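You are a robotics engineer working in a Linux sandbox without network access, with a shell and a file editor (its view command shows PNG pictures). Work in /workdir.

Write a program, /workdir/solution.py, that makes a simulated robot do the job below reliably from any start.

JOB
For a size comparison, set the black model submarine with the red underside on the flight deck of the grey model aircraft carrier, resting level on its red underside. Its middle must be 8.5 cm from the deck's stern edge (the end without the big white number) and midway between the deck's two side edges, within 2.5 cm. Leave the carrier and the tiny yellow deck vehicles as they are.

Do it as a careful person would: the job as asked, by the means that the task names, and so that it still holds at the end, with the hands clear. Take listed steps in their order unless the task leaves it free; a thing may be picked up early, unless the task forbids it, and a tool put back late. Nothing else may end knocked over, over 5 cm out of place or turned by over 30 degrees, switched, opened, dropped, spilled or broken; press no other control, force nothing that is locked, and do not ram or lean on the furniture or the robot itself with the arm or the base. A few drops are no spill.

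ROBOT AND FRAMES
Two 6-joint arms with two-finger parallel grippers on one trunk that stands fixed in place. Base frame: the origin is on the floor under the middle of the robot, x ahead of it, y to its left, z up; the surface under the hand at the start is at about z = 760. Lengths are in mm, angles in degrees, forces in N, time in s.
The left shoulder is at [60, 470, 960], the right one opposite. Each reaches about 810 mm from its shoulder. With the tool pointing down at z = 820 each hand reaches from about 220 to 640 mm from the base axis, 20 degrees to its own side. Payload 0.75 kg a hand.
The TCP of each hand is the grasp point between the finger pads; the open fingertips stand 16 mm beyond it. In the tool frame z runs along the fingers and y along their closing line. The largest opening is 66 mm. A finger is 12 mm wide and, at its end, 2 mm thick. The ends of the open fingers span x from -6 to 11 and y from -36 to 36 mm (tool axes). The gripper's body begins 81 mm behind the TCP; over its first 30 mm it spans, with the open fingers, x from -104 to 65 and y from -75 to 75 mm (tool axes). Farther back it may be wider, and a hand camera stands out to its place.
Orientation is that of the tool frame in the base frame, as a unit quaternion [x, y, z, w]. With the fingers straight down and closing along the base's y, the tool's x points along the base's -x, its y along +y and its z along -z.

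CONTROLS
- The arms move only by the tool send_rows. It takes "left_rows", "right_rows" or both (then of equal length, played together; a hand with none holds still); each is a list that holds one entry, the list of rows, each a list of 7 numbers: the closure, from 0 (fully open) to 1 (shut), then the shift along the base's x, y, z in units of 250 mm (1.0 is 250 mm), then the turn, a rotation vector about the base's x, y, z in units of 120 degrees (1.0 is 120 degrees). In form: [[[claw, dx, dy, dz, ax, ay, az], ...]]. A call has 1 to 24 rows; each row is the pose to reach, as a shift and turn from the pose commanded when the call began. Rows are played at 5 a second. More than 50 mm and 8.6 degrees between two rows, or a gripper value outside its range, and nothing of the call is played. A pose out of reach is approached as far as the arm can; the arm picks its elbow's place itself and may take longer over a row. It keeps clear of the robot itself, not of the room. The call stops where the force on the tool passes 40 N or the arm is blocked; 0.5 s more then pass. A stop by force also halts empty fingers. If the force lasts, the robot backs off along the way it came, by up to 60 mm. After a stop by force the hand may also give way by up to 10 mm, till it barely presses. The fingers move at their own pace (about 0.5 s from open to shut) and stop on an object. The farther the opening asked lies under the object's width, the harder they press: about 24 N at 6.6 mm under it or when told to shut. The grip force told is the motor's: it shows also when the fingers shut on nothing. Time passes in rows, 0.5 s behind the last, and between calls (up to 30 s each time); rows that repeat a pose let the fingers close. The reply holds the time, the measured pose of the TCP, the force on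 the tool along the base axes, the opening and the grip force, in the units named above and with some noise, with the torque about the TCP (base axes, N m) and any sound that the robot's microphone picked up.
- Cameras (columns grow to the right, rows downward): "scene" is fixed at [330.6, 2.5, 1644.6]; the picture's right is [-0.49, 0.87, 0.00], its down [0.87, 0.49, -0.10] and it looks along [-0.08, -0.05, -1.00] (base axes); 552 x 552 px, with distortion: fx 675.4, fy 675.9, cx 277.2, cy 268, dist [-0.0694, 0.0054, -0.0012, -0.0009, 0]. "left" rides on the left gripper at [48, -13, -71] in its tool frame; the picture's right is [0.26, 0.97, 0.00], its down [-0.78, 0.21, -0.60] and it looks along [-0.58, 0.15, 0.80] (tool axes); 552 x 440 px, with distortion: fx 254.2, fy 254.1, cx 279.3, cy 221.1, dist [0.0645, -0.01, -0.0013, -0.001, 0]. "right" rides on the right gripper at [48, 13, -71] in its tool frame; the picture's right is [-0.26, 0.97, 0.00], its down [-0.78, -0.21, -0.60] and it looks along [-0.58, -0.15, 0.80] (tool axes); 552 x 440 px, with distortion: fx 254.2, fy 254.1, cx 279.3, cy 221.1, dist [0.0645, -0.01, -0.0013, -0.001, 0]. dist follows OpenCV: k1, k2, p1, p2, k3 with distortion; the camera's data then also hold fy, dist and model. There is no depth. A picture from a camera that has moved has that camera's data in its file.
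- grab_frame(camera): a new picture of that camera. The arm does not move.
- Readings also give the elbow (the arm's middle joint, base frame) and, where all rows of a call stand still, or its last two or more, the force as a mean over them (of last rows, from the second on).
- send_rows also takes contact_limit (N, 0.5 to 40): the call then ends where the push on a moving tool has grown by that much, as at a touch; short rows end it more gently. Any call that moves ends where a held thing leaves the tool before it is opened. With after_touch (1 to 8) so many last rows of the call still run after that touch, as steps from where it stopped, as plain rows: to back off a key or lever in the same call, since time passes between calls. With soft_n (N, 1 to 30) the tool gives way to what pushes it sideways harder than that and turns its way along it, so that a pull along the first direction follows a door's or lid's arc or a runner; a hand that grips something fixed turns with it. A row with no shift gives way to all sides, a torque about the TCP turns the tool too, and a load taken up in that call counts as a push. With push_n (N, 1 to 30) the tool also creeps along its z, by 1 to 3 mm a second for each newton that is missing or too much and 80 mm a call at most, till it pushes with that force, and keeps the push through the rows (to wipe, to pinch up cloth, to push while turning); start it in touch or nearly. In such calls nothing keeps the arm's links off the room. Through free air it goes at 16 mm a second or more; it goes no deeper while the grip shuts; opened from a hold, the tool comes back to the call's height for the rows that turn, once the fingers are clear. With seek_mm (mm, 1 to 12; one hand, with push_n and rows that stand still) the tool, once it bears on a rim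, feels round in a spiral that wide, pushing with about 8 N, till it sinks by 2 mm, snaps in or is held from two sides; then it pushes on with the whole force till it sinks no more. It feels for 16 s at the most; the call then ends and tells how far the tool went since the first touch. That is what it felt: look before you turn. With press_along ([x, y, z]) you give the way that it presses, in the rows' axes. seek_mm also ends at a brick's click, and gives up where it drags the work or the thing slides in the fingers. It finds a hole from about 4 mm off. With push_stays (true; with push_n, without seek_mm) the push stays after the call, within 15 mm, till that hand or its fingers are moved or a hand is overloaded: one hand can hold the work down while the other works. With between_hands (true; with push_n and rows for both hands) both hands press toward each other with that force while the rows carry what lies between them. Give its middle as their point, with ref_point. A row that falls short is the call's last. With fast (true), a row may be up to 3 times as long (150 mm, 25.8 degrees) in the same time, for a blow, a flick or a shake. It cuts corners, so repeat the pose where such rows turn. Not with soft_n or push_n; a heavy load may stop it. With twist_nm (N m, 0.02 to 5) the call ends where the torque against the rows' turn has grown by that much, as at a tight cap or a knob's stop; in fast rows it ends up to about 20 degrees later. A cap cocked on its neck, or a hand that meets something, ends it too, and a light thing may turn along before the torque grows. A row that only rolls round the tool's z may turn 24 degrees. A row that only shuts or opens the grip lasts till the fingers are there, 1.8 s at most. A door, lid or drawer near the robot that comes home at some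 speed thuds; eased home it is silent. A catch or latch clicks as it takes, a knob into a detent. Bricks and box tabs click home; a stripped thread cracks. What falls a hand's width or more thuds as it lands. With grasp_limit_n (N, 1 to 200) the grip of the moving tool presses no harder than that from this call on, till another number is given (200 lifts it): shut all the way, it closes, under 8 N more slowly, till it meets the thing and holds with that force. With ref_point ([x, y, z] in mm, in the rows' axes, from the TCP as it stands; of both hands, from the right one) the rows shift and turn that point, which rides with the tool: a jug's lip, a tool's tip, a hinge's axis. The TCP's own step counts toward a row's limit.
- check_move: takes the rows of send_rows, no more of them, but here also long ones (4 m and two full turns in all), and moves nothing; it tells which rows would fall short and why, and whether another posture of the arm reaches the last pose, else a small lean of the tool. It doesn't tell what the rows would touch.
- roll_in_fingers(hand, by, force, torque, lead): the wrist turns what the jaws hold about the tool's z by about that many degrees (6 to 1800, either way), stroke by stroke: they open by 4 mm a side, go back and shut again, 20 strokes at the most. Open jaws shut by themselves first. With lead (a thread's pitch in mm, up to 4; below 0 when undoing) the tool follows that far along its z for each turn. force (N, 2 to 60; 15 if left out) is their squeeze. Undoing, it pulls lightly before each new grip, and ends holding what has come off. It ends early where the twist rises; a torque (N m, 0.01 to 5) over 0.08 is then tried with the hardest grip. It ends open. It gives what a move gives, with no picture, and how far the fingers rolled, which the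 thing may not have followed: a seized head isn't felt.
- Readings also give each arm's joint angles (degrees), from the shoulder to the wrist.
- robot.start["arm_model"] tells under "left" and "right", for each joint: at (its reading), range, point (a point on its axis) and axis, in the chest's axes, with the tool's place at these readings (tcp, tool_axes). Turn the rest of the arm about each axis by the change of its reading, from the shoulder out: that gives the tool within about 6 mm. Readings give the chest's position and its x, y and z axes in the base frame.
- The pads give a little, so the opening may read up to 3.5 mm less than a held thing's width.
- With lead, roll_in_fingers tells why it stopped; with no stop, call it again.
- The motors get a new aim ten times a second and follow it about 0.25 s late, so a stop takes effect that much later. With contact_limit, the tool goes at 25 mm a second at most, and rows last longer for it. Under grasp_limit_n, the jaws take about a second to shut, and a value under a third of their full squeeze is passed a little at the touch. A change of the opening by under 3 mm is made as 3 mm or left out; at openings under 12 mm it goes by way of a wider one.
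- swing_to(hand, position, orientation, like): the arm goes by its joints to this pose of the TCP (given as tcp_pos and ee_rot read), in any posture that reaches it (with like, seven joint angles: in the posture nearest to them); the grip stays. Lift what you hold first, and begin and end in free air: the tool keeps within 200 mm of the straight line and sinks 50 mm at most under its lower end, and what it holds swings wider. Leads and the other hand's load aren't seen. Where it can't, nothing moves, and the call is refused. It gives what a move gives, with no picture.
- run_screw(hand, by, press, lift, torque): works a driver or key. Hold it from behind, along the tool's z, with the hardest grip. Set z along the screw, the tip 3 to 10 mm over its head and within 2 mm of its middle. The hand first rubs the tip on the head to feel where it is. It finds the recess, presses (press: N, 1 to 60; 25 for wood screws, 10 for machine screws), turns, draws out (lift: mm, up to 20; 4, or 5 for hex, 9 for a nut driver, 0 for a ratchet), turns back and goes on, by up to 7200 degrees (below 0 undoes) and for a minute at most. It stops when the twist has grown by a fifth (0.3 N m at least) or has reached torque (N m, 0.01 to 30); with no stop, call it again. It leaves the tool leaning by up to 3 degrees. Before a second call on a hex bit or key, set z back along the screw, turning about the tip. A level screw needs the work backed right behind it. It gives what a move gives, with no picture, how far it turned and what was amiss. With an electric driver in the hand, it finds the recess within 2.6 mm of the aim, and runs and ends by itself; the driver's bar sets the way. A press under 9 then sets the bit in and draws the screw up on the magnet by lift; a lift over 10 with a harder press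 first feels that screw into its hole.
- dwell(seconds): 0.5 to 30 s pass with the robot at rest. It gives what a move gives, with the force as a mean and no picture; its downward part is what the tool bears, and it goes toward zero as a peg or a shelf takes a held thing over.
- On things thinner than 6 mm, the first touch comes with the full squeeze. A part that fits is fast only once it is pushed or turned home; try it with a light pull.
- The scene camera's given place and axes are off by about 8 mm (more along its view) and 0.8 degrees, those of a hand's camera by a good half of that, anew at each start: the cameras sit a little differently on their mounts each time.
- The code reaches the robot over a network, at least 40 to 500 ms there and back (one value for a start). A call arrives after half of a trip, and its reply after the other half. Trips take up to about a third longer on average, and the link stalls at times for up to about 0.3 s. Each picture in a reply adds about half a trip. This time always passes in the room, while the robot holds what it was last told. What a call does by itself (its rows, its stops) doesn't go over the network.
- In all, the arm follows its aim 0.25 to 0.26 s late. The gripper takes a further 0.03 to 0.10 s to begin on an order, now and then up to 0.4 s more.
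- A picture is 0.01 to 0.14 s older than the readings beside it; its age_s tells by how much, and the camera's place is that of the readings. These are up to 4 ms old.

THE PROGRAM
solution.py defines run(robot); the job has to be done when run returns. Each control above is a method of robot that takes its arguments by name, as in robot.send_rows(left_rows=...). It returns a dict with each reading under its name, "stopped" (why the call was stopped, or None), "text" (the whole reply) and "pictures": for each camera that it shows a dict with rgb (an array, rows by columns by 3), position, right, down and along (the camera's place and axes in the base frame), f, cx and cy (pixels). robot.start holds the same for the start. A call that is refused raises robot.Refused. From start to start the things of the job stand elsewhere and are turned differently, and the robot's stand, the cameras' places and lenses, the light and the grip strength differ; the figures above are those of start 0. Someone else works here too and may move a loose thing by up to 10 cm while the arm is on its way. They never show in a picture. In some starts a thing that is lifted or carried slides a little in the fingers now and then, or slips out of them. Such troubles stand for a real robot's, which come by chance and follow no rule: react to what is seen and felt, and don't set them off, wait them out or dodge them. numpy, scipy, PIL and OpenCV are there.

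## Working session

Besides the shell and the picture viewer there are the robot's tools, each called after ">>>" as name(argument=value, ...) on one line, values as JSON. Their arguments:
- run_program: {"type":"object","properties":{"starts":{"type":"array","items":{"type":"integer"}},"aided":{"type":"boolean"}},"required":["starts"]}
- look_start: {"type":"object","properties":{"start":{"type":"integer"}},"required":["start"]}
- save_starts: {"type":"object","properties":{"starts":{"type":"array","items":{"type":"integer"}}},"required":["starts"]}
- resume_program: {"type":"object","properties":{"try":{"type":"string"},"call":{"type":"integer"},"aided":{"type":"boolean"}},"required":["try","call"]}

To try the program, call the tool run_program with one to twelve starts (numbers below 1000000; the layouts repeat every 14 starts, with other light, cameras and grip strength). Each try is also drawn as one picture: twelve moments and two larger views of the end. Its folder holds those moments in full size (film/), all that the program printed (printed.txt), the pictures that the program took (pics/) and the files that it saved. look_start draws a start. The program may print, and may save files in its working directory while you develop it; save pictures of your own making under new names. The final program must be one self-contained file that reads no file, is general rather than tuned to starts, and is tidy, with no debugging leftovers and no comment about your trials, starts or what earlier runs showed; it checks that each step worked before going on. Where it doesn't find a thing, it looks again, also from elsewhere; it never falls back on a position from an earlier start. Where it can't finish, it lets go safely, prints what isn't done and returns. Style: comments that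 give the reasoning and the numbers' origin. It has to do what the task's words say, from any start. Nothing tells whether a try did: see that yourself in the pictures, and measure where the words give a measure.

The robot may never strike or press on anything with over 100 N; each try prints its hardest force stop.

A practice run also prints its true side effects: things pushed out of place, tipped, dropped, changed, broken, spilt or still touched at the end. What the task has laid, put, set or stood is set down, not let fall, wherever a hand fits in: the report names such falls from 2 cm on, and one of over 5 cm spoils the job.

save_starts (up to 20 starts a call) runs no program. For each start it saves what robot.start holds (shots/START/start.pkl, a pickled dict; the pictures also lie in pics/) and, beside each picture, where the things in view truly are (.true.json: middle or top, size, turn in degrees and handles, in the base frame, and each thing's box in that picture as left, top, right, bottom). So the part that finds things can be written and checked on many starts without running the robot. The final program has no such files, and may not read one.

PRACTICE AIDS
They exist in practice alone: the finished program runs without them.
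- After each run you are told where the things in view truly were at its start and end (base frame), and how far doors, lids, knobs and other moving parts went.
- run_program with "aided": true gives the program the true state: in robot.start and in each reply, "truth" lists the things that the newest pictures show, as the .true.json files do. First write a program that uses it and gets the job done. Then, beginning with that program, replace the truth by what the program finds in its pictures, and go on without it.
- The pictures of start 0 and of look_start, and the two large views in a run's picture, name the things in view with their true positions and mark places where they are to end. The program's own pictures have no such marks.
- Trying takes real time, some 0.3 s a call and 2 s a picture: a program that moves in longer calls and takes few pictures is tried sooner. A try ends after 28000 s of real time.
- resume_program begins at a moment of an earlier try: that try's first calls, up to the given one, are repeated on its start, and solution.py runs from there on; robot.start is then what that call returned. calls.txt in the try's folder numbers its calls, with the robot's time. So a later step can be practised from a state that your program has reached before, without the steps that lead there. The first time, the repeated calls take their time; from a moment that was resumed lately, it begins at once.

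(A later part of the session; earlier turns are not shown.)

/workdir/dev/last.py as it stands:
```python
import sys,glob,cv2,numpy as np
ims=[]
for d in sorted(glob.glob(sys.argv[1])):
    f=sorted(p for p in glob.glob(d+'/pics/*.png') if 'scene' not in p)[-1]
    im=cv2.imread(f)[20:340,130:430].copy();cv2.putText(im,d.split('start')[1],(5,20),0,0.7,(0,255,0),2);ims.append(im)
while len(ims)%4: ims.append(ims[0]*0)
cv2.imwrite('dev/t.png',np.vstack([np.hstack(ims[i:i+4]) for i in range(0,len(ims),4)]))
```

>>> run_program(starts=[2112,2113,30118,30119,30120,30123,30124,30126,30127,30128,30129,30130])

```text
start 2112: the program ran to its end; ended at 503 s after 260 calls; force stops 0; side effects: none; picture: runs/027_start2112/film.png
truly, at the start (base frame, mm): model submarine middle [314.0, -83.0, 777.0], turned 90.0 degrees; aft flight deck top [512.0, 35.0, 842.0], turned 90.0 degrees; tiny tow tractor middle [511.0, -188.0, 847.0], turned 90.0 degrees; tiny fire truck middle [524.0, -222.0, 849.0], turned 90.0 degrees; tiny tow tractor middle [528.0, -194.0, 847.0], turned 90.0 degrees; sprue stub middle [522.0, -231.0, 848.0], turned 90.0 degrees; tiny crash crane middle [527.0, -138.0, 852.0], turned 90.0 degrees; model aircraft carrier middle [514.0, -154.0, 856.0], turned 90.0 degrees; wooden display base middle [500.0, -169.0, 775.0], turned 90.0 degrees; ship nameplate middle [584.0, -156.0, 786.0], turned 90.0 degrees; tiny wide-winged bomber middle [603.0, -170.0, 788.0], turned 90.0 degrees; history plaque middle [574.0, -311.0, 786.0], turned 90.0 degrees; tiny swept-wing attack jet middle [606.0, -228.0, 786.0], turned 89.0 degrees; tiny mid-size delta jet middle [605.0, -259.0, 786.0], turned 90.0 degrees; aircraft sprue middle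 [626.0, -206.0, 778.0], turned 90.0 degrees; dark runner with a middle pin middle [613.0, -145.0, 765.0], turned 90.0 degrees
truly, at the end (base frame, mm): model submarine middle [516.0, 36.0, 859.0], turned 90.0 degrees; aft flight deck top [511.0, 35.0, 842.0], turned 90.0 degrees; turntable platter middle [460.0, -665.0, 810.0], turned to -0.0 degrees (shut 0.0, open 360.0); display turntable middle [484.0, -665.0, 775.0], turned 90.0 degrees; turntable switch middle [563.0, -675.0, 795.0], slid to 0.0 (shut 0.0, open 10.0); mixer cup middle [425.0, -895.0, 821.0], turned to -0.0 degrees (shut 0.0, open 360.0)
truly, parts that move: turntable platter turns from 0 (shut) to 360 (open) degrees: -0 at the start, -0 to -0 on the way, -0 at the end; booklet cover turns from 0 (shut) to 180 (open) degrees: -0 at the start, -0 to -0 on the way, -0 at the end; turntable switch slides from 0 (shut) to 10 (open) mm: 0 at the start, 0 to 0 on the way, 0 at the end; mixer cup turns from 0 (shut) to 360 (open) degrees: -0 at the start, -0 to -0 on the way, -0 at the end
Not yet done: the submarine lies 2 mm off, rolled by 4 degrees.
Not yet done: the submarine lies 2 mm off, rolled by 8 degrees.
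Done: the submarine rests on the aft flight deck.

start 2113: the program ran to its end; ended at 178 s after 92 calls; force stops 0; side effects: none; picture: runs/027_start2113/film.png
truly, at the start (base frame, mm): model submarine middle [370.0, 9.0, 777.0], turned 90.0 degrees; aft flight deck top [512.0, -15.0, 842.0], turned 90.0 degrees; model aircraft carrier middle [514.0, -204.0, 856.0], turned 90.0 degrees; tiny crash crane middle [527.0, -188.0, 852.0], turned 90.0 degrees; tiny tow tractor middle [511.0, -238.0, 847.0], turned 90.0 degrees; tiny tow tractor middle [528.0, -244.0, 847.0], turned 90.0 degrees; sprue stub middle [530.0, -252.0, 844.0], turned 90.0 degrees; tiny fire truck middle [524.0, -272.0, 849.0], turned 90.0 degrees; sprue stub middle [522.0, -281.0, 848.0], turned 90.0 degrees; wooden display base middle [500.0, -219.0, 775.0], turned 90.0 degrees; tiny wide-winged bomber middle [603.0, -220.0, 788.0], turned 90.0 degrees; dark runner with a middle pin middle [613.0, -195.0, 765.0], turned 90.0 degrees; aircraft sprue middle [626.0, -256.0, 778.0], turned 90.0 degrees; sanding stick middle [619.0, -252.0, 761.0], turned 90.0 degrees; plain dark runner middle [627.0, -248.0, 765.0], turned 90.0 degrees; tiny folded-wing radar plane middle [645.0, -203.0, 772.0], turned 90.0 degrees
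truly, at the end (base frame, mm): model submarine middle [512.0, -12.0, 859.0], turned 90.0 degrees; aft flight deck top [512.0, -15.0, 842.0], turned 90.0 degrees; turntable platter middle [460.0, -715.0, 810.0], turned to -0.0 degrees (shut 0.0, open 360.0); display turntable middle [484.0, -715.0, 775.0], turned 90.0 degrees; turntable switch middle [563.0, -725.0, 795.0], slid to 0.0 (shut 0.0, open 10.0); sprue stub middle [522.0, -281.0, 848.0], turned 90.0 degrees; tiny fire truck middle [524.0, -272.0, 849.0], turned 90.0 degrees
truly, parts that move: dial turns from 0 (shut) to 355 (open) degrees: 0 at the start, 0 to 0 on the way, 0 at the end; booklet cover turns from 0 (shut) to 180 (open) degrees: -0 at the start, -0 to -0 on the way, -0 at the end; turntable platter turns from 0 (shut) to 360 (open) degrees: -0 at the start, -0 to -0 on the way, -0 at the end; turntable switch slides from 0 (shut) to 10 (open) mm: 0 at the start, 0 to 0 on the way, 0 at the end
Done: the submarine rests on the aft flight deck.

start 30118: the program ran to its end; ended at 152 s after 76 calls; force stops 0; side effects: none; picture: runs/027_start30118/film.png
truly, at the start (base frame, mm): model submarine middle [300.0, 157.0, 777.0], turned 135.0 degrees; aft flight deck top [373.0, 351.0, 842.0], turned 135.0 degrees; tiny tow tractor middle [530.0, 193.0, 847.0], turned 135.0 degrees; model aircraft carrier middle [508.0, 219.0, 856.0], turned 135.0 degrees; tiny fire truck middle [563.0, 178.0, 849.0], turned 135.0 degrees; tiny tow tractor middle [546.0, 200.0, 847.0], turned 135.0 degrees; tiny crash crane middle [506.0, 239.0, 852.0], turned 135.0 degrees; plain light sprue rod middle [397.0, 481.0, 764.0], turned 135.0 degrees; wooden display base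 middle [508.0, 199.0, 775.0], turned 135.0 degrees; light runner with three pins middle [415.0, 479.0, 765.0], turned 135.0 degrees; thick dark runner with an end pin middle [429.0, 447.0, 765.0], turned 135.0 degrees; long light runner with a short branch middle [440.0, 468.0, 765.0], turned 135.0 degrees; thin dark sprue rod middle [437.0, 487.0, 764.0], turned 138.0 degrees; stubby thick light offcut middle [440.0, 493.0, 765.0], turned 135.0 degrees; dark T-shaped runner middle [449.0, 441.0, 765.0], turned 135.0 degrees; long light runner with a long branch middle [452.0, 471.0, 765.0], turned 135.0 degrees
truly, at the end (base frame, mm): model submarine middle [371.0, 357.0, 859.0], turned 135.0 degrees; aft flight deck top [373.0, 351.0, 842.0], turned 135.0 degrees; plain light sprue rod middle [397.0, 481.0, 764.0], turned 135.0 degrees; light runner with three pins middle [415.0, 479.0, 765.0], turned 135.0 degrees; booklet cover middle [436.0, 534.0, 763.0], turned to -0.0 degrees (shut 0.0, open 180.0); instruction booklet middle [436.0, 534.0, 761.0], turned 134.0 degrees; stubby thick light offcut middle [440.0, 493.0, 765.0], turned 135.0 degrees; thin dark sprue rod middle [437.0, 487.0, 764.0], turned 138.0 degrees; long light runner with a short branch middle [440.0, 468.0, 765.0], turned 135.0 degrees; thick dark runner with an end pin middle [429.0, 447.0, 765.0], turned 135.0 degrees; long light runner with a long branch middle [452.0, 471.0, 765.0], turned 135.0 degrees; thin dark sprue rod middle [455.0, 476.0, 764.0], turned 135.0 degrees; very thin light sprue rod middle [445.0, 454.0, 764.0], turned 135.0 degrees; dark T-shaped runner middle [449.0, 441.0, 765.0], turned 135.0 degrees; short light pinned offcut middle [460.0, 459.0, 764.0],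 turned 135.0 degrees; short dark pinned offcut middle [451.0, 416.0, 764.0], turned 135.0 degrees
truly, parts that move: booklet cover turns from 0 (shut) to 180 (open) degrees: -0 at the start, -0 to -0 on the way, -0 at the end; dial turns from 0 (shut) to 355 (open) degrees: 0 at the start, 0 to 0 on the way, 0 at the end
Done: the submarine rests on the aft flight deck.

start 30119: the program ran to its end; ended at 157 s after 84 calls; force stops 0; side effects: none; picture: runs/027_start30119/film.png
truly, at the start (base frame, mm): model submarine middle [387.0, -15.0, 777.0], turned 90.0 degrees; aft flight deck top [562.0, -15.0, 842.0], turned 90.0 degrees; tiny tow tractor middle [561.0, -238.0, 847.0], turned 90.0 degrees; model aircraft carrier middle [564.0, -204.0, 856.0], turned 90.0 degrees; tiny crash crane middle [577.0, -188.0, 852.0], turned 90.0 degrees; tiny tow tractor middle [578.0, -244.0, 847.0], turned 90.0 degrees; tiny fire truck middle [574.0, -272.0, 849.0], turned 90.0 degrees; sprue stub middle [572.0, -282.0, 848.0], turned 90.0 degrees; wooden display base middle [549.0, -219.0, 775.0], turned 90.0 degrees; tiny wide-winged bomber middle [652.0, -220.0, 788.0], turned 90.0 degrees; history plaque middle [624.0, -361.0, 786.0], turned 90.0 degrees; dark runner with a middle pin middle [663.0, -195.0, 765.0], turned 90.0 degrees; aircraft sprue middle [676.0, -256.0, 778.0], turned 90.0 degrees; sanding stick middle [669.0, -252.0, 761.0], turned 90.0 degrees; tiny folded-wing radar plane middle [695.0, -203.0, 772.0], turned 90.0 degrees; tiny narrow delta jet middle [703.0, -236.0, 769.0], turned 90.0 degrees
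truly, at the end (base frame, mm): model submarine middle [566.0, -15.0, 859.0], turned 110.0 degrees; aft flight deck top [562.0, -15.0, 842.0], turned 90.0 degrees; turntable platter middle [510.0, -715.0, 810.0], turned to -0.0 degrees (shut 0.0, open 360.0); display turntable middle [534.0, -715.0, 775.0], turned 90.0 degrees
truly, parts that move: dial turns from 0 (shut) to 355 (open) degrees: 0 at the start, 0 to 0 on the way, 0 at the end; booklet cover turns from 0 (shut) to 180 (open) degrees: -0 at the start, -0 to -0 on the way, -0 at the end; turntable platter turns from 0 (shut) to 360 (open) degrees: -0 at the start, -0 to -0 on the way, -0 at the end
Done: the submarine rests on the aft flight deck.

start 30120: the program ran to its end; ended at 190 s after 84 calls; force stops 0; side effects: none; picture: runs/027_start30120/film.png
truly, at the start (base frame, mm): model submarine middle [371.0, -109.0, 777.0], turned 90.0 degrees; aft flight deck top [512.0, -15.0, 842.0], turned 90.0 degrees; sprue stub middle [522.0, -282.0, 848.0], turned 90.0 degrees; tiny fire truck middle [524.0, -272.0, 849.0], turned 90.0 degrees; tiny tow tractor middle [511.0, -238.0, 847.0], turned 90.0 degrees; tiny tow tractor middle [528.0, -244.0, 847.0], turned 90.0 degrees; sprue stub middle [530.0, -252.0, 844.0], turned 90.0 degrees; tiny crash crane middle [527.0, -188.0, 852.0], turned 90.0 degrees; model aircraft carrier middle [514.0, -204.0, 856.0], turned 90.0 degrees; wooden display base middle [499.0, -219.0, 775.0], turned 90.0 degrees; history plaque middle [574.0, -361.0, 786.0], turned 90.0 degrees; tiny mid-size delta jet middle [605.0, -309.0, 786.0], turned 90.0 degrees; tiny swept-wing attack jet middle [605.0, -278.0, 786.0], turned 89.0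 degrees; ship nameplate middle [584.0, -207.0, 786.0], turned 90.0 degrees; tiny wide-winged bomber middle [602.0, -220.0, 788.0], turned 90.0 degrees; aircraft sprue middle [626.0, -256.0, 778.0], turned 90.0 degrees
truly, at the end (base frame, mm): model submarine middle [511.0, -16.0, 859.0], turned 90.0 degrees; aft flight deck top [512.0, -15.0, 842.0], turned 90.0 degrees; turntable platter middle [460.0, -715.0, 810.0], turned to -0.0 degrees (shut 0.0, open 360.0); display turntable middle [484.0, -715.0, 775.0], turned 90.0 degrees; sprue stub middle [522.0, -282.0, 848.0], turned 90.0 degrees; turntable switch middle [563.0, -725.0, 795.0], slid to 0.0 (shut 0.0, open 10.0); tiny fire truck middle [524.0, -272.0, 849.0], turned 90.0 degrees; tiny tow tractor middle [511.0, -238.0, 847.0], turned 90.0 degrees
truly, parts that move: turntable platter turns from 0 (shut) to 360 (open) degrees: -0 at the start, -0 to -0 on the way, -0 at the end; dial turns from 0 (shut) to 355 (open) degrees: 0 at the start, 0 to 0 on the way, 0 at the end; turntable switch slides from 0 (shut) to 10 (open) mm: 0 at the start, 0 to 0 on the way, 0 at the end; booklet cover turns from 0 (shut) to 180 (open) degrees: -0 at the start, -0 to -0 on the way, -0 at the end
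Done: the submarine rests on the aft flight deck.

start 30123: the program ran to its end; ended at 153 s after 80 calls; force stops 0; side effects: none; picture: runs/027_start30123/film.png
truly, at the start (base frame, mm): model submarine middle [302.0, -21.0, 777.0], turned 90.0 degrees; aft flight deck top [462.0, -15.0, 842.0], turned 90.0 degrees; tiny tow tractor middle [461.0, -238.0, 847.0], turned 90.0 degrees; tiny crash crane middle [477.0, -188.0, 852.0], turned 90.0 degrees; model aircraft carrier middle [464.0, -204.0, 856.0], turned 90.0 degrees; tiny tow tractor middle [478.0, -244.0, 847.0], turned 90.0 degrees; tiny fire truck middle [474.0, -272.0, 849.0], turned 90.0 degrees; sprue stub middle [480.0, -252.0, 844.0], turned 90.0 degrees; sprue stub middle [472.0, -281.0, 848.0], turned 90.0 degrees; wooden display base middle [450.0, -219.0, 775.0], turned 90.0 degrees; ship nameplate middle [534.0, -206.0, 786.0], turned 90.0 degrees; tiny wide-winged bomber middle [553.0, -220.0, 788.0], turned 90.0 degrees; dark runner with a middle pin middle [563.0, -195.0, 765.0], turned 90.0 degrees; history plaque middle [524.0, -361.0, 786.0], turned 90.0 degrees; aircraft sprue middle [576.0, -256.0, 778.0], turned 90.0 degrees; sanding stick middle [569.0, -252.0, 761.0], turned 90.0 degrees
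truly, at the end (base frame, mm): model submarine middle [464.0, -14.0, 859.0], turned 90.0 degrees; aft flight deck top [462.0, -15.0, 842.0], turned 90.0 degrees; turntable platter middle [410.0, -715.0, 810.0], turned to -0.0 degrees (shut 0.0, open 360.0); display turntable middle [434.0, -715.0, 775.0], turned 90.0 degrees; turntable switch middle [513.0, -725.0, 795.0], slid to 0.0 (shut 0.0, open 10.0); sprue stub middle [472.0, -281.0, 848.0], turned 90.0 degrees; tiny fire truck middle [474.0, -272.0, 849.0], turned 90.0 degrees; sprue stub middle [480.0, -252.0, 844.0], turned 90.0 degrees; tiny tow tractor middle [461.0, -238.0, 847.0], turned 90.0 degrees; tiny tow tractor middle [478.0, -244.0, 847.0], turned 90.0 degrees
truly, parts that move: turntable platter turns from 0 (shut) to 360 (open) degrees: -0 at the start, -0 to -0 on the way, -0 at the end; turntable switch slides from 0 (shut) to 10 (open) mm: 0 at the start, 0 to 0 on the way, 0 at the end; dial turns from 0 (shut) to 355 (open) degrees: 0 at the start, 0 to 0 on the way, 0 at the end; booklet cover turns from 0 (shut) to 180 (open) degrees: -0 at the start, -0 to -0 on the way, -0 at the end
Done: the submarine rests on the aft flight deck.

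start 30124: the program ran to its end; ended at 162 s after 81 calls; force stops 0; side effects: none; picture: runs/027_start30124/film.png
truly, at the start (base frame, mm): model submarine middle [300.0, -76.0, 777.0], turned 90.0 degrees; aft flight deck top [462.0, 85.0, 842.0], turned 90.0 degrees; model aircraft carrier middle [464.0, -104.0, 856.0], turned 90.0 degrees; tiny crash crane middle [477.0, -88.0, 852.0], turned 90.0 degrees; tiny tow tractor middle [461.0, -138.0, 847.0], turned 90.0 degrees; tiny tow tractor middle [478.0, -144.0, 847.0], turned 90.0 degrees; tiny fire truck middle [474.0, -172.0, 849.0], turned 90.0 degrees; sprue stub middle [472.0, -182.0, 848.0], turned 90.0 degrees; sprue stub middle [480.0, -152.0, 844.0], turned 90.0 degrees; thick dark runner with an end pin middle [569.0, 112.0, 765.0], turned 90.0 degrees; short dark pinned offcut middle [563.0, 75.0, 764.0], turned 90.0 degrees; plain light sprue rod middle [571.0, 159.0, 764.0], turned 90.0 degrees; dark T-shaped runner middle [579.0, 95.0, 765.0], turned 90.0 degrees; light runner with three pins middle [582.0, 145.0, 765.0], turned 90.0 degrees; long light runner with a short branch middle [592.0, 120.0, 765.0], turned 90.0 degrees; wooden display base middle [449.0, -119.0, 775.0], turned 90.0 degrees
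truly, at the end (base frame, mm): model submarine middle [464.0, 91.0, 859.0], turned 90.0 degrees; aft flight deck top [462.0, 85.0, 842.0], turned 90.0 degrees; turntable platter middle [410.0, -615.0, 810.0], turned to -0.0 degrees (shut 0.0, open 360.0); display turntable middle [434.0, -615.0, 775.0], turned 90.0 degrees; turntable switch middle [513.0, -625.0, 795.0], slid to 0.0 (shut 0.0, open 10.0); mixer cup middle [375.0, -845.0, 821.0], turned to -0.0 degrees (shut 0.0, open 360.0); brush pot middle [550.0, -740.0, 807.0], turned 90.0 degrees; paint mixer middle [400.0, -850.0, 786.0], turned 90.0 degrees
truly, parts that move: dial turns from 0 (shut) to 355 (open) degrees: 0 at the start, 0 to 0 on the way, 0 at the end; turntable platter turns from 0 (shut) to 360 (open) degrees: -0 at the start, -0 to -0 on the way, -0 at the end; booklet cover turns from 0 (shut) to 180 (open) degrees: -0 at the start, -0 to -0 on the way, -0 at the end; turntable switch slides from 0 (shut) to 10 (open) mm: 0 at the start, 0 to 0 on the way, 0 at the end; mixer cup turns from 0 (shut) to 360 (open) degrees: -0 at the start, -0 to -0 on the way, -0 at the end
Done: the submarine rests on the aft flight deck.

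start 30126: the program ran to its end; ended at 322 s after 160 calls; force stops 0; side effects: none; picture: runs/027_start30126/film.png
truly, at the start (base frame, mm): model submarine middle [314.0, -83.0, 777.0], turned 90.0 degrees; aft flight deck top [512.0, 35.0, 842.0], turned 90.0 degrees; tiny tow tractor middle [511.0, -188.0, 847.0], turned 90.0 degrees; tiny crash crane middle [527.0, -138.0, 852.0], turned 90.0 degrees; model aircraft carrier middle [514.0, -154.0, 856.0], turned 90.0 degrees; tiny tow tractor middle [528.0, -194.0, 847.0], turned 90.0 degrees; tiny fire truck middle [524.0, -222.0, 849.0], turned 90.0 degrees; sprue stub middle [522.0, -232.0, 848.0], turned 90.0 degrees; wooden display base middle [499.0, -169.0, 775.0], turned 90.0 degrees; ship nameplate middle [584.0, -157.0, 786.0], turned 90.0 degrees; tiny wide-winged bomber middle [602.0, -170.0, 788.0], turned 90.0 degrees; tiny swept-wing attack jet middle [605.0, -228.0, 786.0], turned 89.0 degrees; history plaque middle [574.0, -311.0, 786.0], turned 90.0 degrees; tiny mid-size delta jet middle [605.0, -259.0, 786.0], turned 90.0 degrees; dark runner with a middle pin middle [613.0, -145.0, 765.0], turned 90.0 degrees; aircraft sprue middle [626.0, -206.0, 778.0], turned 90.0 degrees
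truly, at the end (base frame, mm): model submarine middle [517.0, 35.0, 859.0], turned 90.0 degrees; aft flight deck top [512.0, 35.0, 842.0], turned 90.0 degrees; turntable platter middle [460.0, -665.0, 810.0], turned to -0.0 degrees (shut 0.0, open 360.0); display turntable middle [484.0, -665.0, 775.0], turned 90.0 degrees; turntable switch middle [563.0, -675.0, 795.0], slid to 0.0 (shut 0.0, open 10.0); mixer cup middle [425.0, -895.0, 821.0], turned to -0.0 degrees (shut 0.0, open 360.0)
truly, parts that move: turntable platter turns from 0 (shut) to 360 (open) degrees: -0 at the start, -0 to -0 on the way, -0 at the end; dial turns from 0 (shut) to 355 (open) degrees: 0 at the start, 0 to 0 on the way, 0 at the end; booklet cover turns from 0 (shut) to 180 (open) degrees: -0 at the start, -0 to -0 on the way, -0 at the end; turntable switch slides from 0 (shut) to 10 (open) mm: 0 at the start, 0 to 0 on the way, 0 at the end; mixer cup turns from 0 (shut) to 360 (open) degrees: -0 at the start, -0 to -0 on the way, -0 at the end
Not yet done: the submarine lies 3 mm off, rolled by 7 degrees.
Done: the submarine rests on the aft flight deck.

start 30127: the program ran to its end; ended at 287 s after 179 calls; force stops 0; side effects: none; picture: runs/027_start30127/film.png
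truly, at the start (base frame, mm): model submarine middle [370.0, 9.0, 777.0], turned 90.0 degrees; aft flight deck top [512.0, -15.0, 842.0], turned 90.0 degrees; tiny tow tractor middle [511.0, -238.0, 847.0], turned 90.0 degrees; tiny tow tractor middle [528.0, -244.0, 847.0], turned 90.0 degrees; tiny crash crane middle [527.0, -188.0, 852.0], turned 90.0 degrees; tiny fire truck middle [524.0, -272.0, 849.0], turned 90.0 degrees; sprue stub middle [522.0, -281.0, 848.0], turned 90.0 degrees; sprue stub middle [530.0, -252.0, 844.0], turned 90.0 degrees; model aircraft carrier middle [514.0, -204.0, 856.0], turned 90.0 degrees; wooden display base middle [500.0, -219.0, 775.0], turned 90.0 degrees; history plaque middle [574.0, -361.0, 786.0], turned 90.0 degrees; dark runner with a middle pin middle [613.0, -195.0, 765.0], turned 90.0 degrees; aircraft sprue middle [626.0, -256.0, 778.0], turned 90.0 degrees; sanding stick middle [619.0, -252.0, 761.0], turned 90.0 degrees; sprue stub middle [619.0, -132.0, 767.0], turned 90.0 degrees; tiny folded-wing radar plane middle [645.0, -203.0, 772.0], turned 90.0 degrees
truly, at the end (base frame, mm): model submarine middle [511.0, -12.0, 859.0], turned 90.0 degrees; aft flight deck top [512.0, -15.0, 842.0], turned 90.0 degrees; turntable platter middle [460.0, -715.0, 810.0], turned to -0.0 degrees (shut 0.0, open 360.0); display turntable middle [484.0, -715.0, 775.0], turned 90.0 degrees; turntable switch middle [563.0, -725.0, 795.0], slid to 0.0 (shut 0.0, open 10.0); sprue stub middle [522.0, -281.0, 848.0], turned 90.0 degrees; tiny fire truck middle [524.0, -272.0, 849.0], turned 90.0 degrees
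truly, parts that move: turntable platter turns from 0 (shut) to 360 (open) degrees: -0 at the start, -0 to -0 on the way, -0 at the end; turntable switch slides from 0 (shut) to 10 (open) mm: 0 at the start, 0 to 0 on the way, 0 at the end; dial turns from 0 (shut) to 355 (open) degrees: 0 at the start, 0 to 0 on the way, 0 at the end; booklet cover turns from 0 (shut) to 180 (open) degrees: -0 at the start, -0 to -0 on the way, -0 at the end
Not yet done: the submarine lies 7 mm off, rolled by 5 degrees.
Not yet done: the submarine lies 7 mm off, rolled by 5 degrees.
Done: the submarine rests on the aft flight deck.

start 30128: the program ran to its end; ended at 210 s after 113 calls; force stops 0; side effects: none; picture: runs/027_start30128/film.png
truly, at the start (base frame, mm): model submarine middle [299.0, -15.0, 777.0], turned 90.0 degrees; aft flight deck top [462.0, -15.0, 842.0], turned 90.0 degrees; tiny tow tractor middle [461.0, -238.0, 847.0], turned 90.0 degrees; tiny crash crane middle [477.0, -188.0, 852.0], turned 90.0 degrees; tiny tow tractor middle [478.0, -244.0, 847.0], turned 90.0 degrees; model aircraft carrier middle [464.0, -204.0, 856.0], turned 90.0 degrees; tiny fire truck middle [474.0, -272.0, 849.0], turned 90.0 degrees; sprue stub middle [480.0, -252.0, 844.0], turned 90.0 degrees; sprue stub middle [472.0, -282.0, 848.0], turned 90.0 degrees; wooden display base middle [449.0, -219.0, 775.0], turned 90.0 degrees; tiny wide-winged bomber middle [552.0, -220.0, 788.0], turned 90.0 degrees; plain light sprue rod middle [571.0, 59.0, 764.0], turned 90.0 degrees; dark runner with a middle pin middle [563.0, -195.0, 765.0], turned 90.0 degrees; light runner with three pins middle [582.0, 45.0, 765.0], turned 90.0 degrees; aircraft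 sprue middle [576.0, -256.0, 778.0], turned 90.0 degrees; thick dark runner with an end pin middle [569.0, 12.0, 765.0], turned 90.0 degrees
truly, at the end (base frame, mm): model submarine middle [462.0, -12.0, 859.0], turned 90.0 degrees; aft flight deck top [462.0, -15.0, 842.0], turned 90.0 degrees; turntable platter middle [410.0, -715.0, 810.0], turned to -0.0 degrees (shut 0.0, open 360.0); display turntable middle [434.0, -715.0, 775.0], turned 90.0 degrees; turntable switch middle [513.0, -725.0, 795.0], slid to 0.0 (shut 0.0, open 10.0); sprue stub middle [472.0, -282.0, 848.0], turned 90.0 degrees; tiny fire truck middle [474.0, -272.0, 849.0], turned 90.0 degrees; dial middle [580.0, 410.0, 808.0], turned to 0.0 degrees (shut 0.0, open 355.0); history plaque middle [524.0, -361.0, 786.0], turned 90.0 degrees; masking tape middle [600.0, 550.0, 772.0], turned 90.0 degrees; tiny tow tractor middle [461.0, -238.0, 847.0], turned 90.0 degrees; tiny tow tractor middle [478.0, -244.0, 847.0], turned 90.0 degrees; kitchen timer middle [580.0, 410.0, 777.0], turned 90.0 degrees
truly, parts that move: dial turns from 0 (shut) to 355 (open) degrees: 0 at the start, 0 to 0 on the way, 0 at the end; booklet cover turns from 0 (shut) to 180 (open) degrees: -0 at the start, -0 to -0 on the way, -0 at the end; turntable platter turns from 0 (shut) to 360 (open) degrees: -0 at the start, -0 to -0 on the way, -0 at the end; turntable switch slides from 0 (shut) to 10 (open) mm: 0 at the start, 0 to 0 on the way, 0 at the end
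Done: the submarine rests on the aft flight deck.

start 30129: the program ran to its end; ended at 147 s after 76 calls; force stops 0; side effects: none; picture: runs/027_start30129/film.png
truly, at the start (base frame, mm): model submarine middle [343.0, 159.0, 777.0], turned 135.0 degrees; aft flight deck top [373.0, 351.0, 842.0], turned 135.0 degrees; tiny tow tractor middle [530.0, 193.0, 847.0], turned 135.0 degrees; model aircraft carrier middle [508.0, 219.0, 856.0], turned 135.0 degrees; tiny fire truck middle [563.0, 178.0, 849.0], turned 135.0 degrees; sprue stub middle [568.0, 170.0, 848.0], turned 135.0 degrees; tiny tow tractor middle [546.0, 200.0, 847.0], turned 135.0 degrees; tiny crash crane middle [506.0, 239.0, 852.0], turned 135.0 degrees; wooden display base middle [508.0, 199.0, 775.0], turned 135.0 degrees; thick dark runner with an end pin middle [429.0, 447.0, 765.0], turned 135.0 degrees; plain light sprue rod middle [397.0, 481.0, 764.0], turned 135.0 degrees; dark T-shaped runner middle [449.0, 441.0, 765.0], turned 135.0 degrees; light runner with three pins middle [415.0, 479.0, 765.0], turned 135.0 degrees; long light runner with a short branch middle [440.0, 468.0, 765.0], turned 135.0 degrees; short light pinned offcut middle [460.0, 459.0, 764.0], turned 135.0 degrees; long light runner with a long branch middle [452.0, 471.0, 765.0], turned 135.0 degrees
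truly, at the end (base frame, mm): model submarine middle [372.0, 354.0, 859.0], turned 135.0 degrees; aft flight deck top [373.0, 351.0, 842.0], turned 135.0 degrees; plain light sprue rod middle [397.0, 481.0, 764.0], turned 135.0 degrees; light runner with three pins middle [415.0, 479.0, 765.0], turned 135.0 degrees; booklet cover middle [436.0, 534.0, 763.0], turned to -0.0 degrees (shut 0.0, open 180.0); instruction booklet middle [436.0, 534.0, 761.0], turned 134.0 degrees; stubby thick light offcut middle [440.0, 493.0, 765.0], turned 135.0 degrees; thin dark sprue rod middle [437.0, 487.0, 764.0], turned 138.0 degrees; dial middle [156.0, 735.0, 808.0], turned to 0.0 degrees (shut 0.0, open 355.0); long light runner with a short branch middle [440.0, 468.0, 765.0], turned 135.0 degrees; thick dark runner with an end pin middle [429.0, 447.0, 765.0], turned 135.0 degrees; long light runner with a long branch middle [452.0, 471.0, 765.0], turned 135.0 degrees; thin dark sprue rod middle [455.0, 476.0, 764.0], turned 135.0 degrees; very thin light sprue rod middle [445.0, 454.0, 764.0], turned 135.0 degrees; short light pinned offcut middle [460.0, 459.0, 764.0], turned 135.0 degrees; dark T-shaped runner middle [449.0, 441.0, 765.0], turned 135.0 degrees
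truly, parts that move: booklet cover turns from 0 (shut) to 180 (open) degrees: -0 at the start, -0 to -0 on the way, -0 at the end; dial turns from 0 (shut) to 355 (open) degrees: 0 at the start, 0 to 0 on the way, 0 at the end
Done: the submarine rests on the aft flight deck.

start 30130: the program ran to its end; ended at 251 s after 121 calls; force stops 0; side effects: none; picture: runs/027_start30130/film.png
truly, at the start (base frame, mm): model submarine middle [391.0, -162.0, 777.0], turned 90.0 degrees; aft flight deck top [562.0, -15.0, 842.0], turned 90.0 degrees; sprue stub middle [572.0, -282.0, 848.0], turned 90.0 degrees; tiny fire truck middle [574.0, -272.0, 849.0], turned 90.0 degrees; tiny tow tractor middle [561.0, -238.0, 847.0], turned 90.0 degrees; tiny crash crane middle [577.0, -188.0, 852.0], turned 90.0 degrees; model aircraft carrier middle [564.0, -204.0, 856.0], turned 90.0 degrees; history plaque middle [624.0, -361.0, 786.0], turned 90.0 degrees; wooden display base middle [549.0, -219.0, 775.0], turned 90.0 degrees; tiny mid-size delta jet middle [655.0, -309.0, 786.0], turned 90.0 degrees; tiny wide-winged bomber middle [652.0, -220.0, 788.0], turned 90.0 degrees; aircraft sprue middle [676.0, -256.0, 778.0], turned 90.0 degrees; sanding stick middle [669.0, -252.0, 761.0], turned 90.0 degrees; plain dark runner middle [677.0, -249.0, 765.0], turned 90.0 degrees; tiny wide delta jet middle [700.0, -310.0, 768.0], turned 90.0 degrees; dark runner with a side branch middle [688.0, -255.0, 762.0], turned 90.0 degrees
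truly, at the end (base frame, mm): model submarine middle [562.0, -10.0, 859.0], turned 110.0 degrees; aft flight deck top [562.0, -15.0, 842.0], turned 90.0 degrees; turntable platter middle [510.0, -715.0, 810.0], turned to -0.0 degrees (shut 0.0, open 360.0); display turntable middle [534.0, -715.0, 775.0], turned 90.0 degrees
truly, parts that move: turntable platter turns from 0 (shut) to 360 (open) degrees: -0 at the start, -0 to -0 on the way, -0 at the end; dial turns from 0 (shut) to 355 (open) degrees: 0 at the start, 0 to 0 on the way, 0 at the end; booklet cover turns from 0 (shut) to 180 (open) degrees: -0 at the start, -0 to -0 on the way, -0 at the end
Done: the submarine rests on the aft flight deck.
```

```bash
cd /workdir; python3 dev/last.py 'runs/027_*'; grep -il "slip\|thud\|left the\|leaves" runs/026_*/{calls,printed}.txt runs/027_*/{calls,printed}.txt; md5sum solution.py runs/027_start30130/solution.py; tail -3 runs/027_start30127/calls.txt | cut -c1-200
```

```text
df6b1123dc06437c395aecf8e0ca7a61  solution.py
df6b1123dc06437c395aecf8e0ca7a61  runs/027_start30130/solution.py
177 280.1 s send_rows
178 284.6 s send_rows
179 286.8 s send_rows
```

View /workdir/dev/t.png

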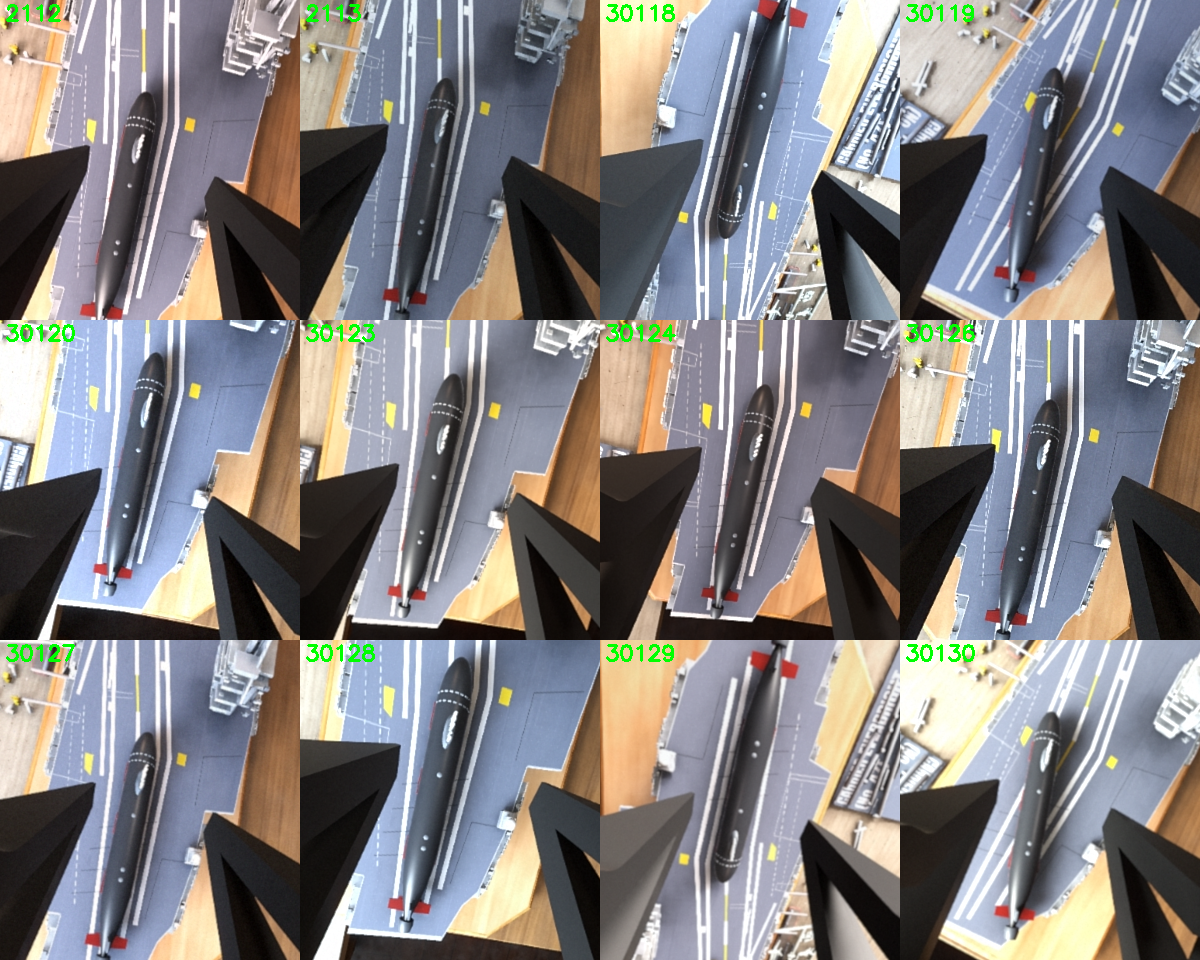

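```bash
cd /workdir && md5sum solution.py && python3 -m py_compile solution.py && echo compiled && wc -l solution.py && grep -n -E "DBG|open\(|truth|pickle|imwrite|np\.load" solution.py || true
```

```text
df6b1123dc06437c395aecf8e0ca7a61  solution.py
compiled
1503 solution.py
```

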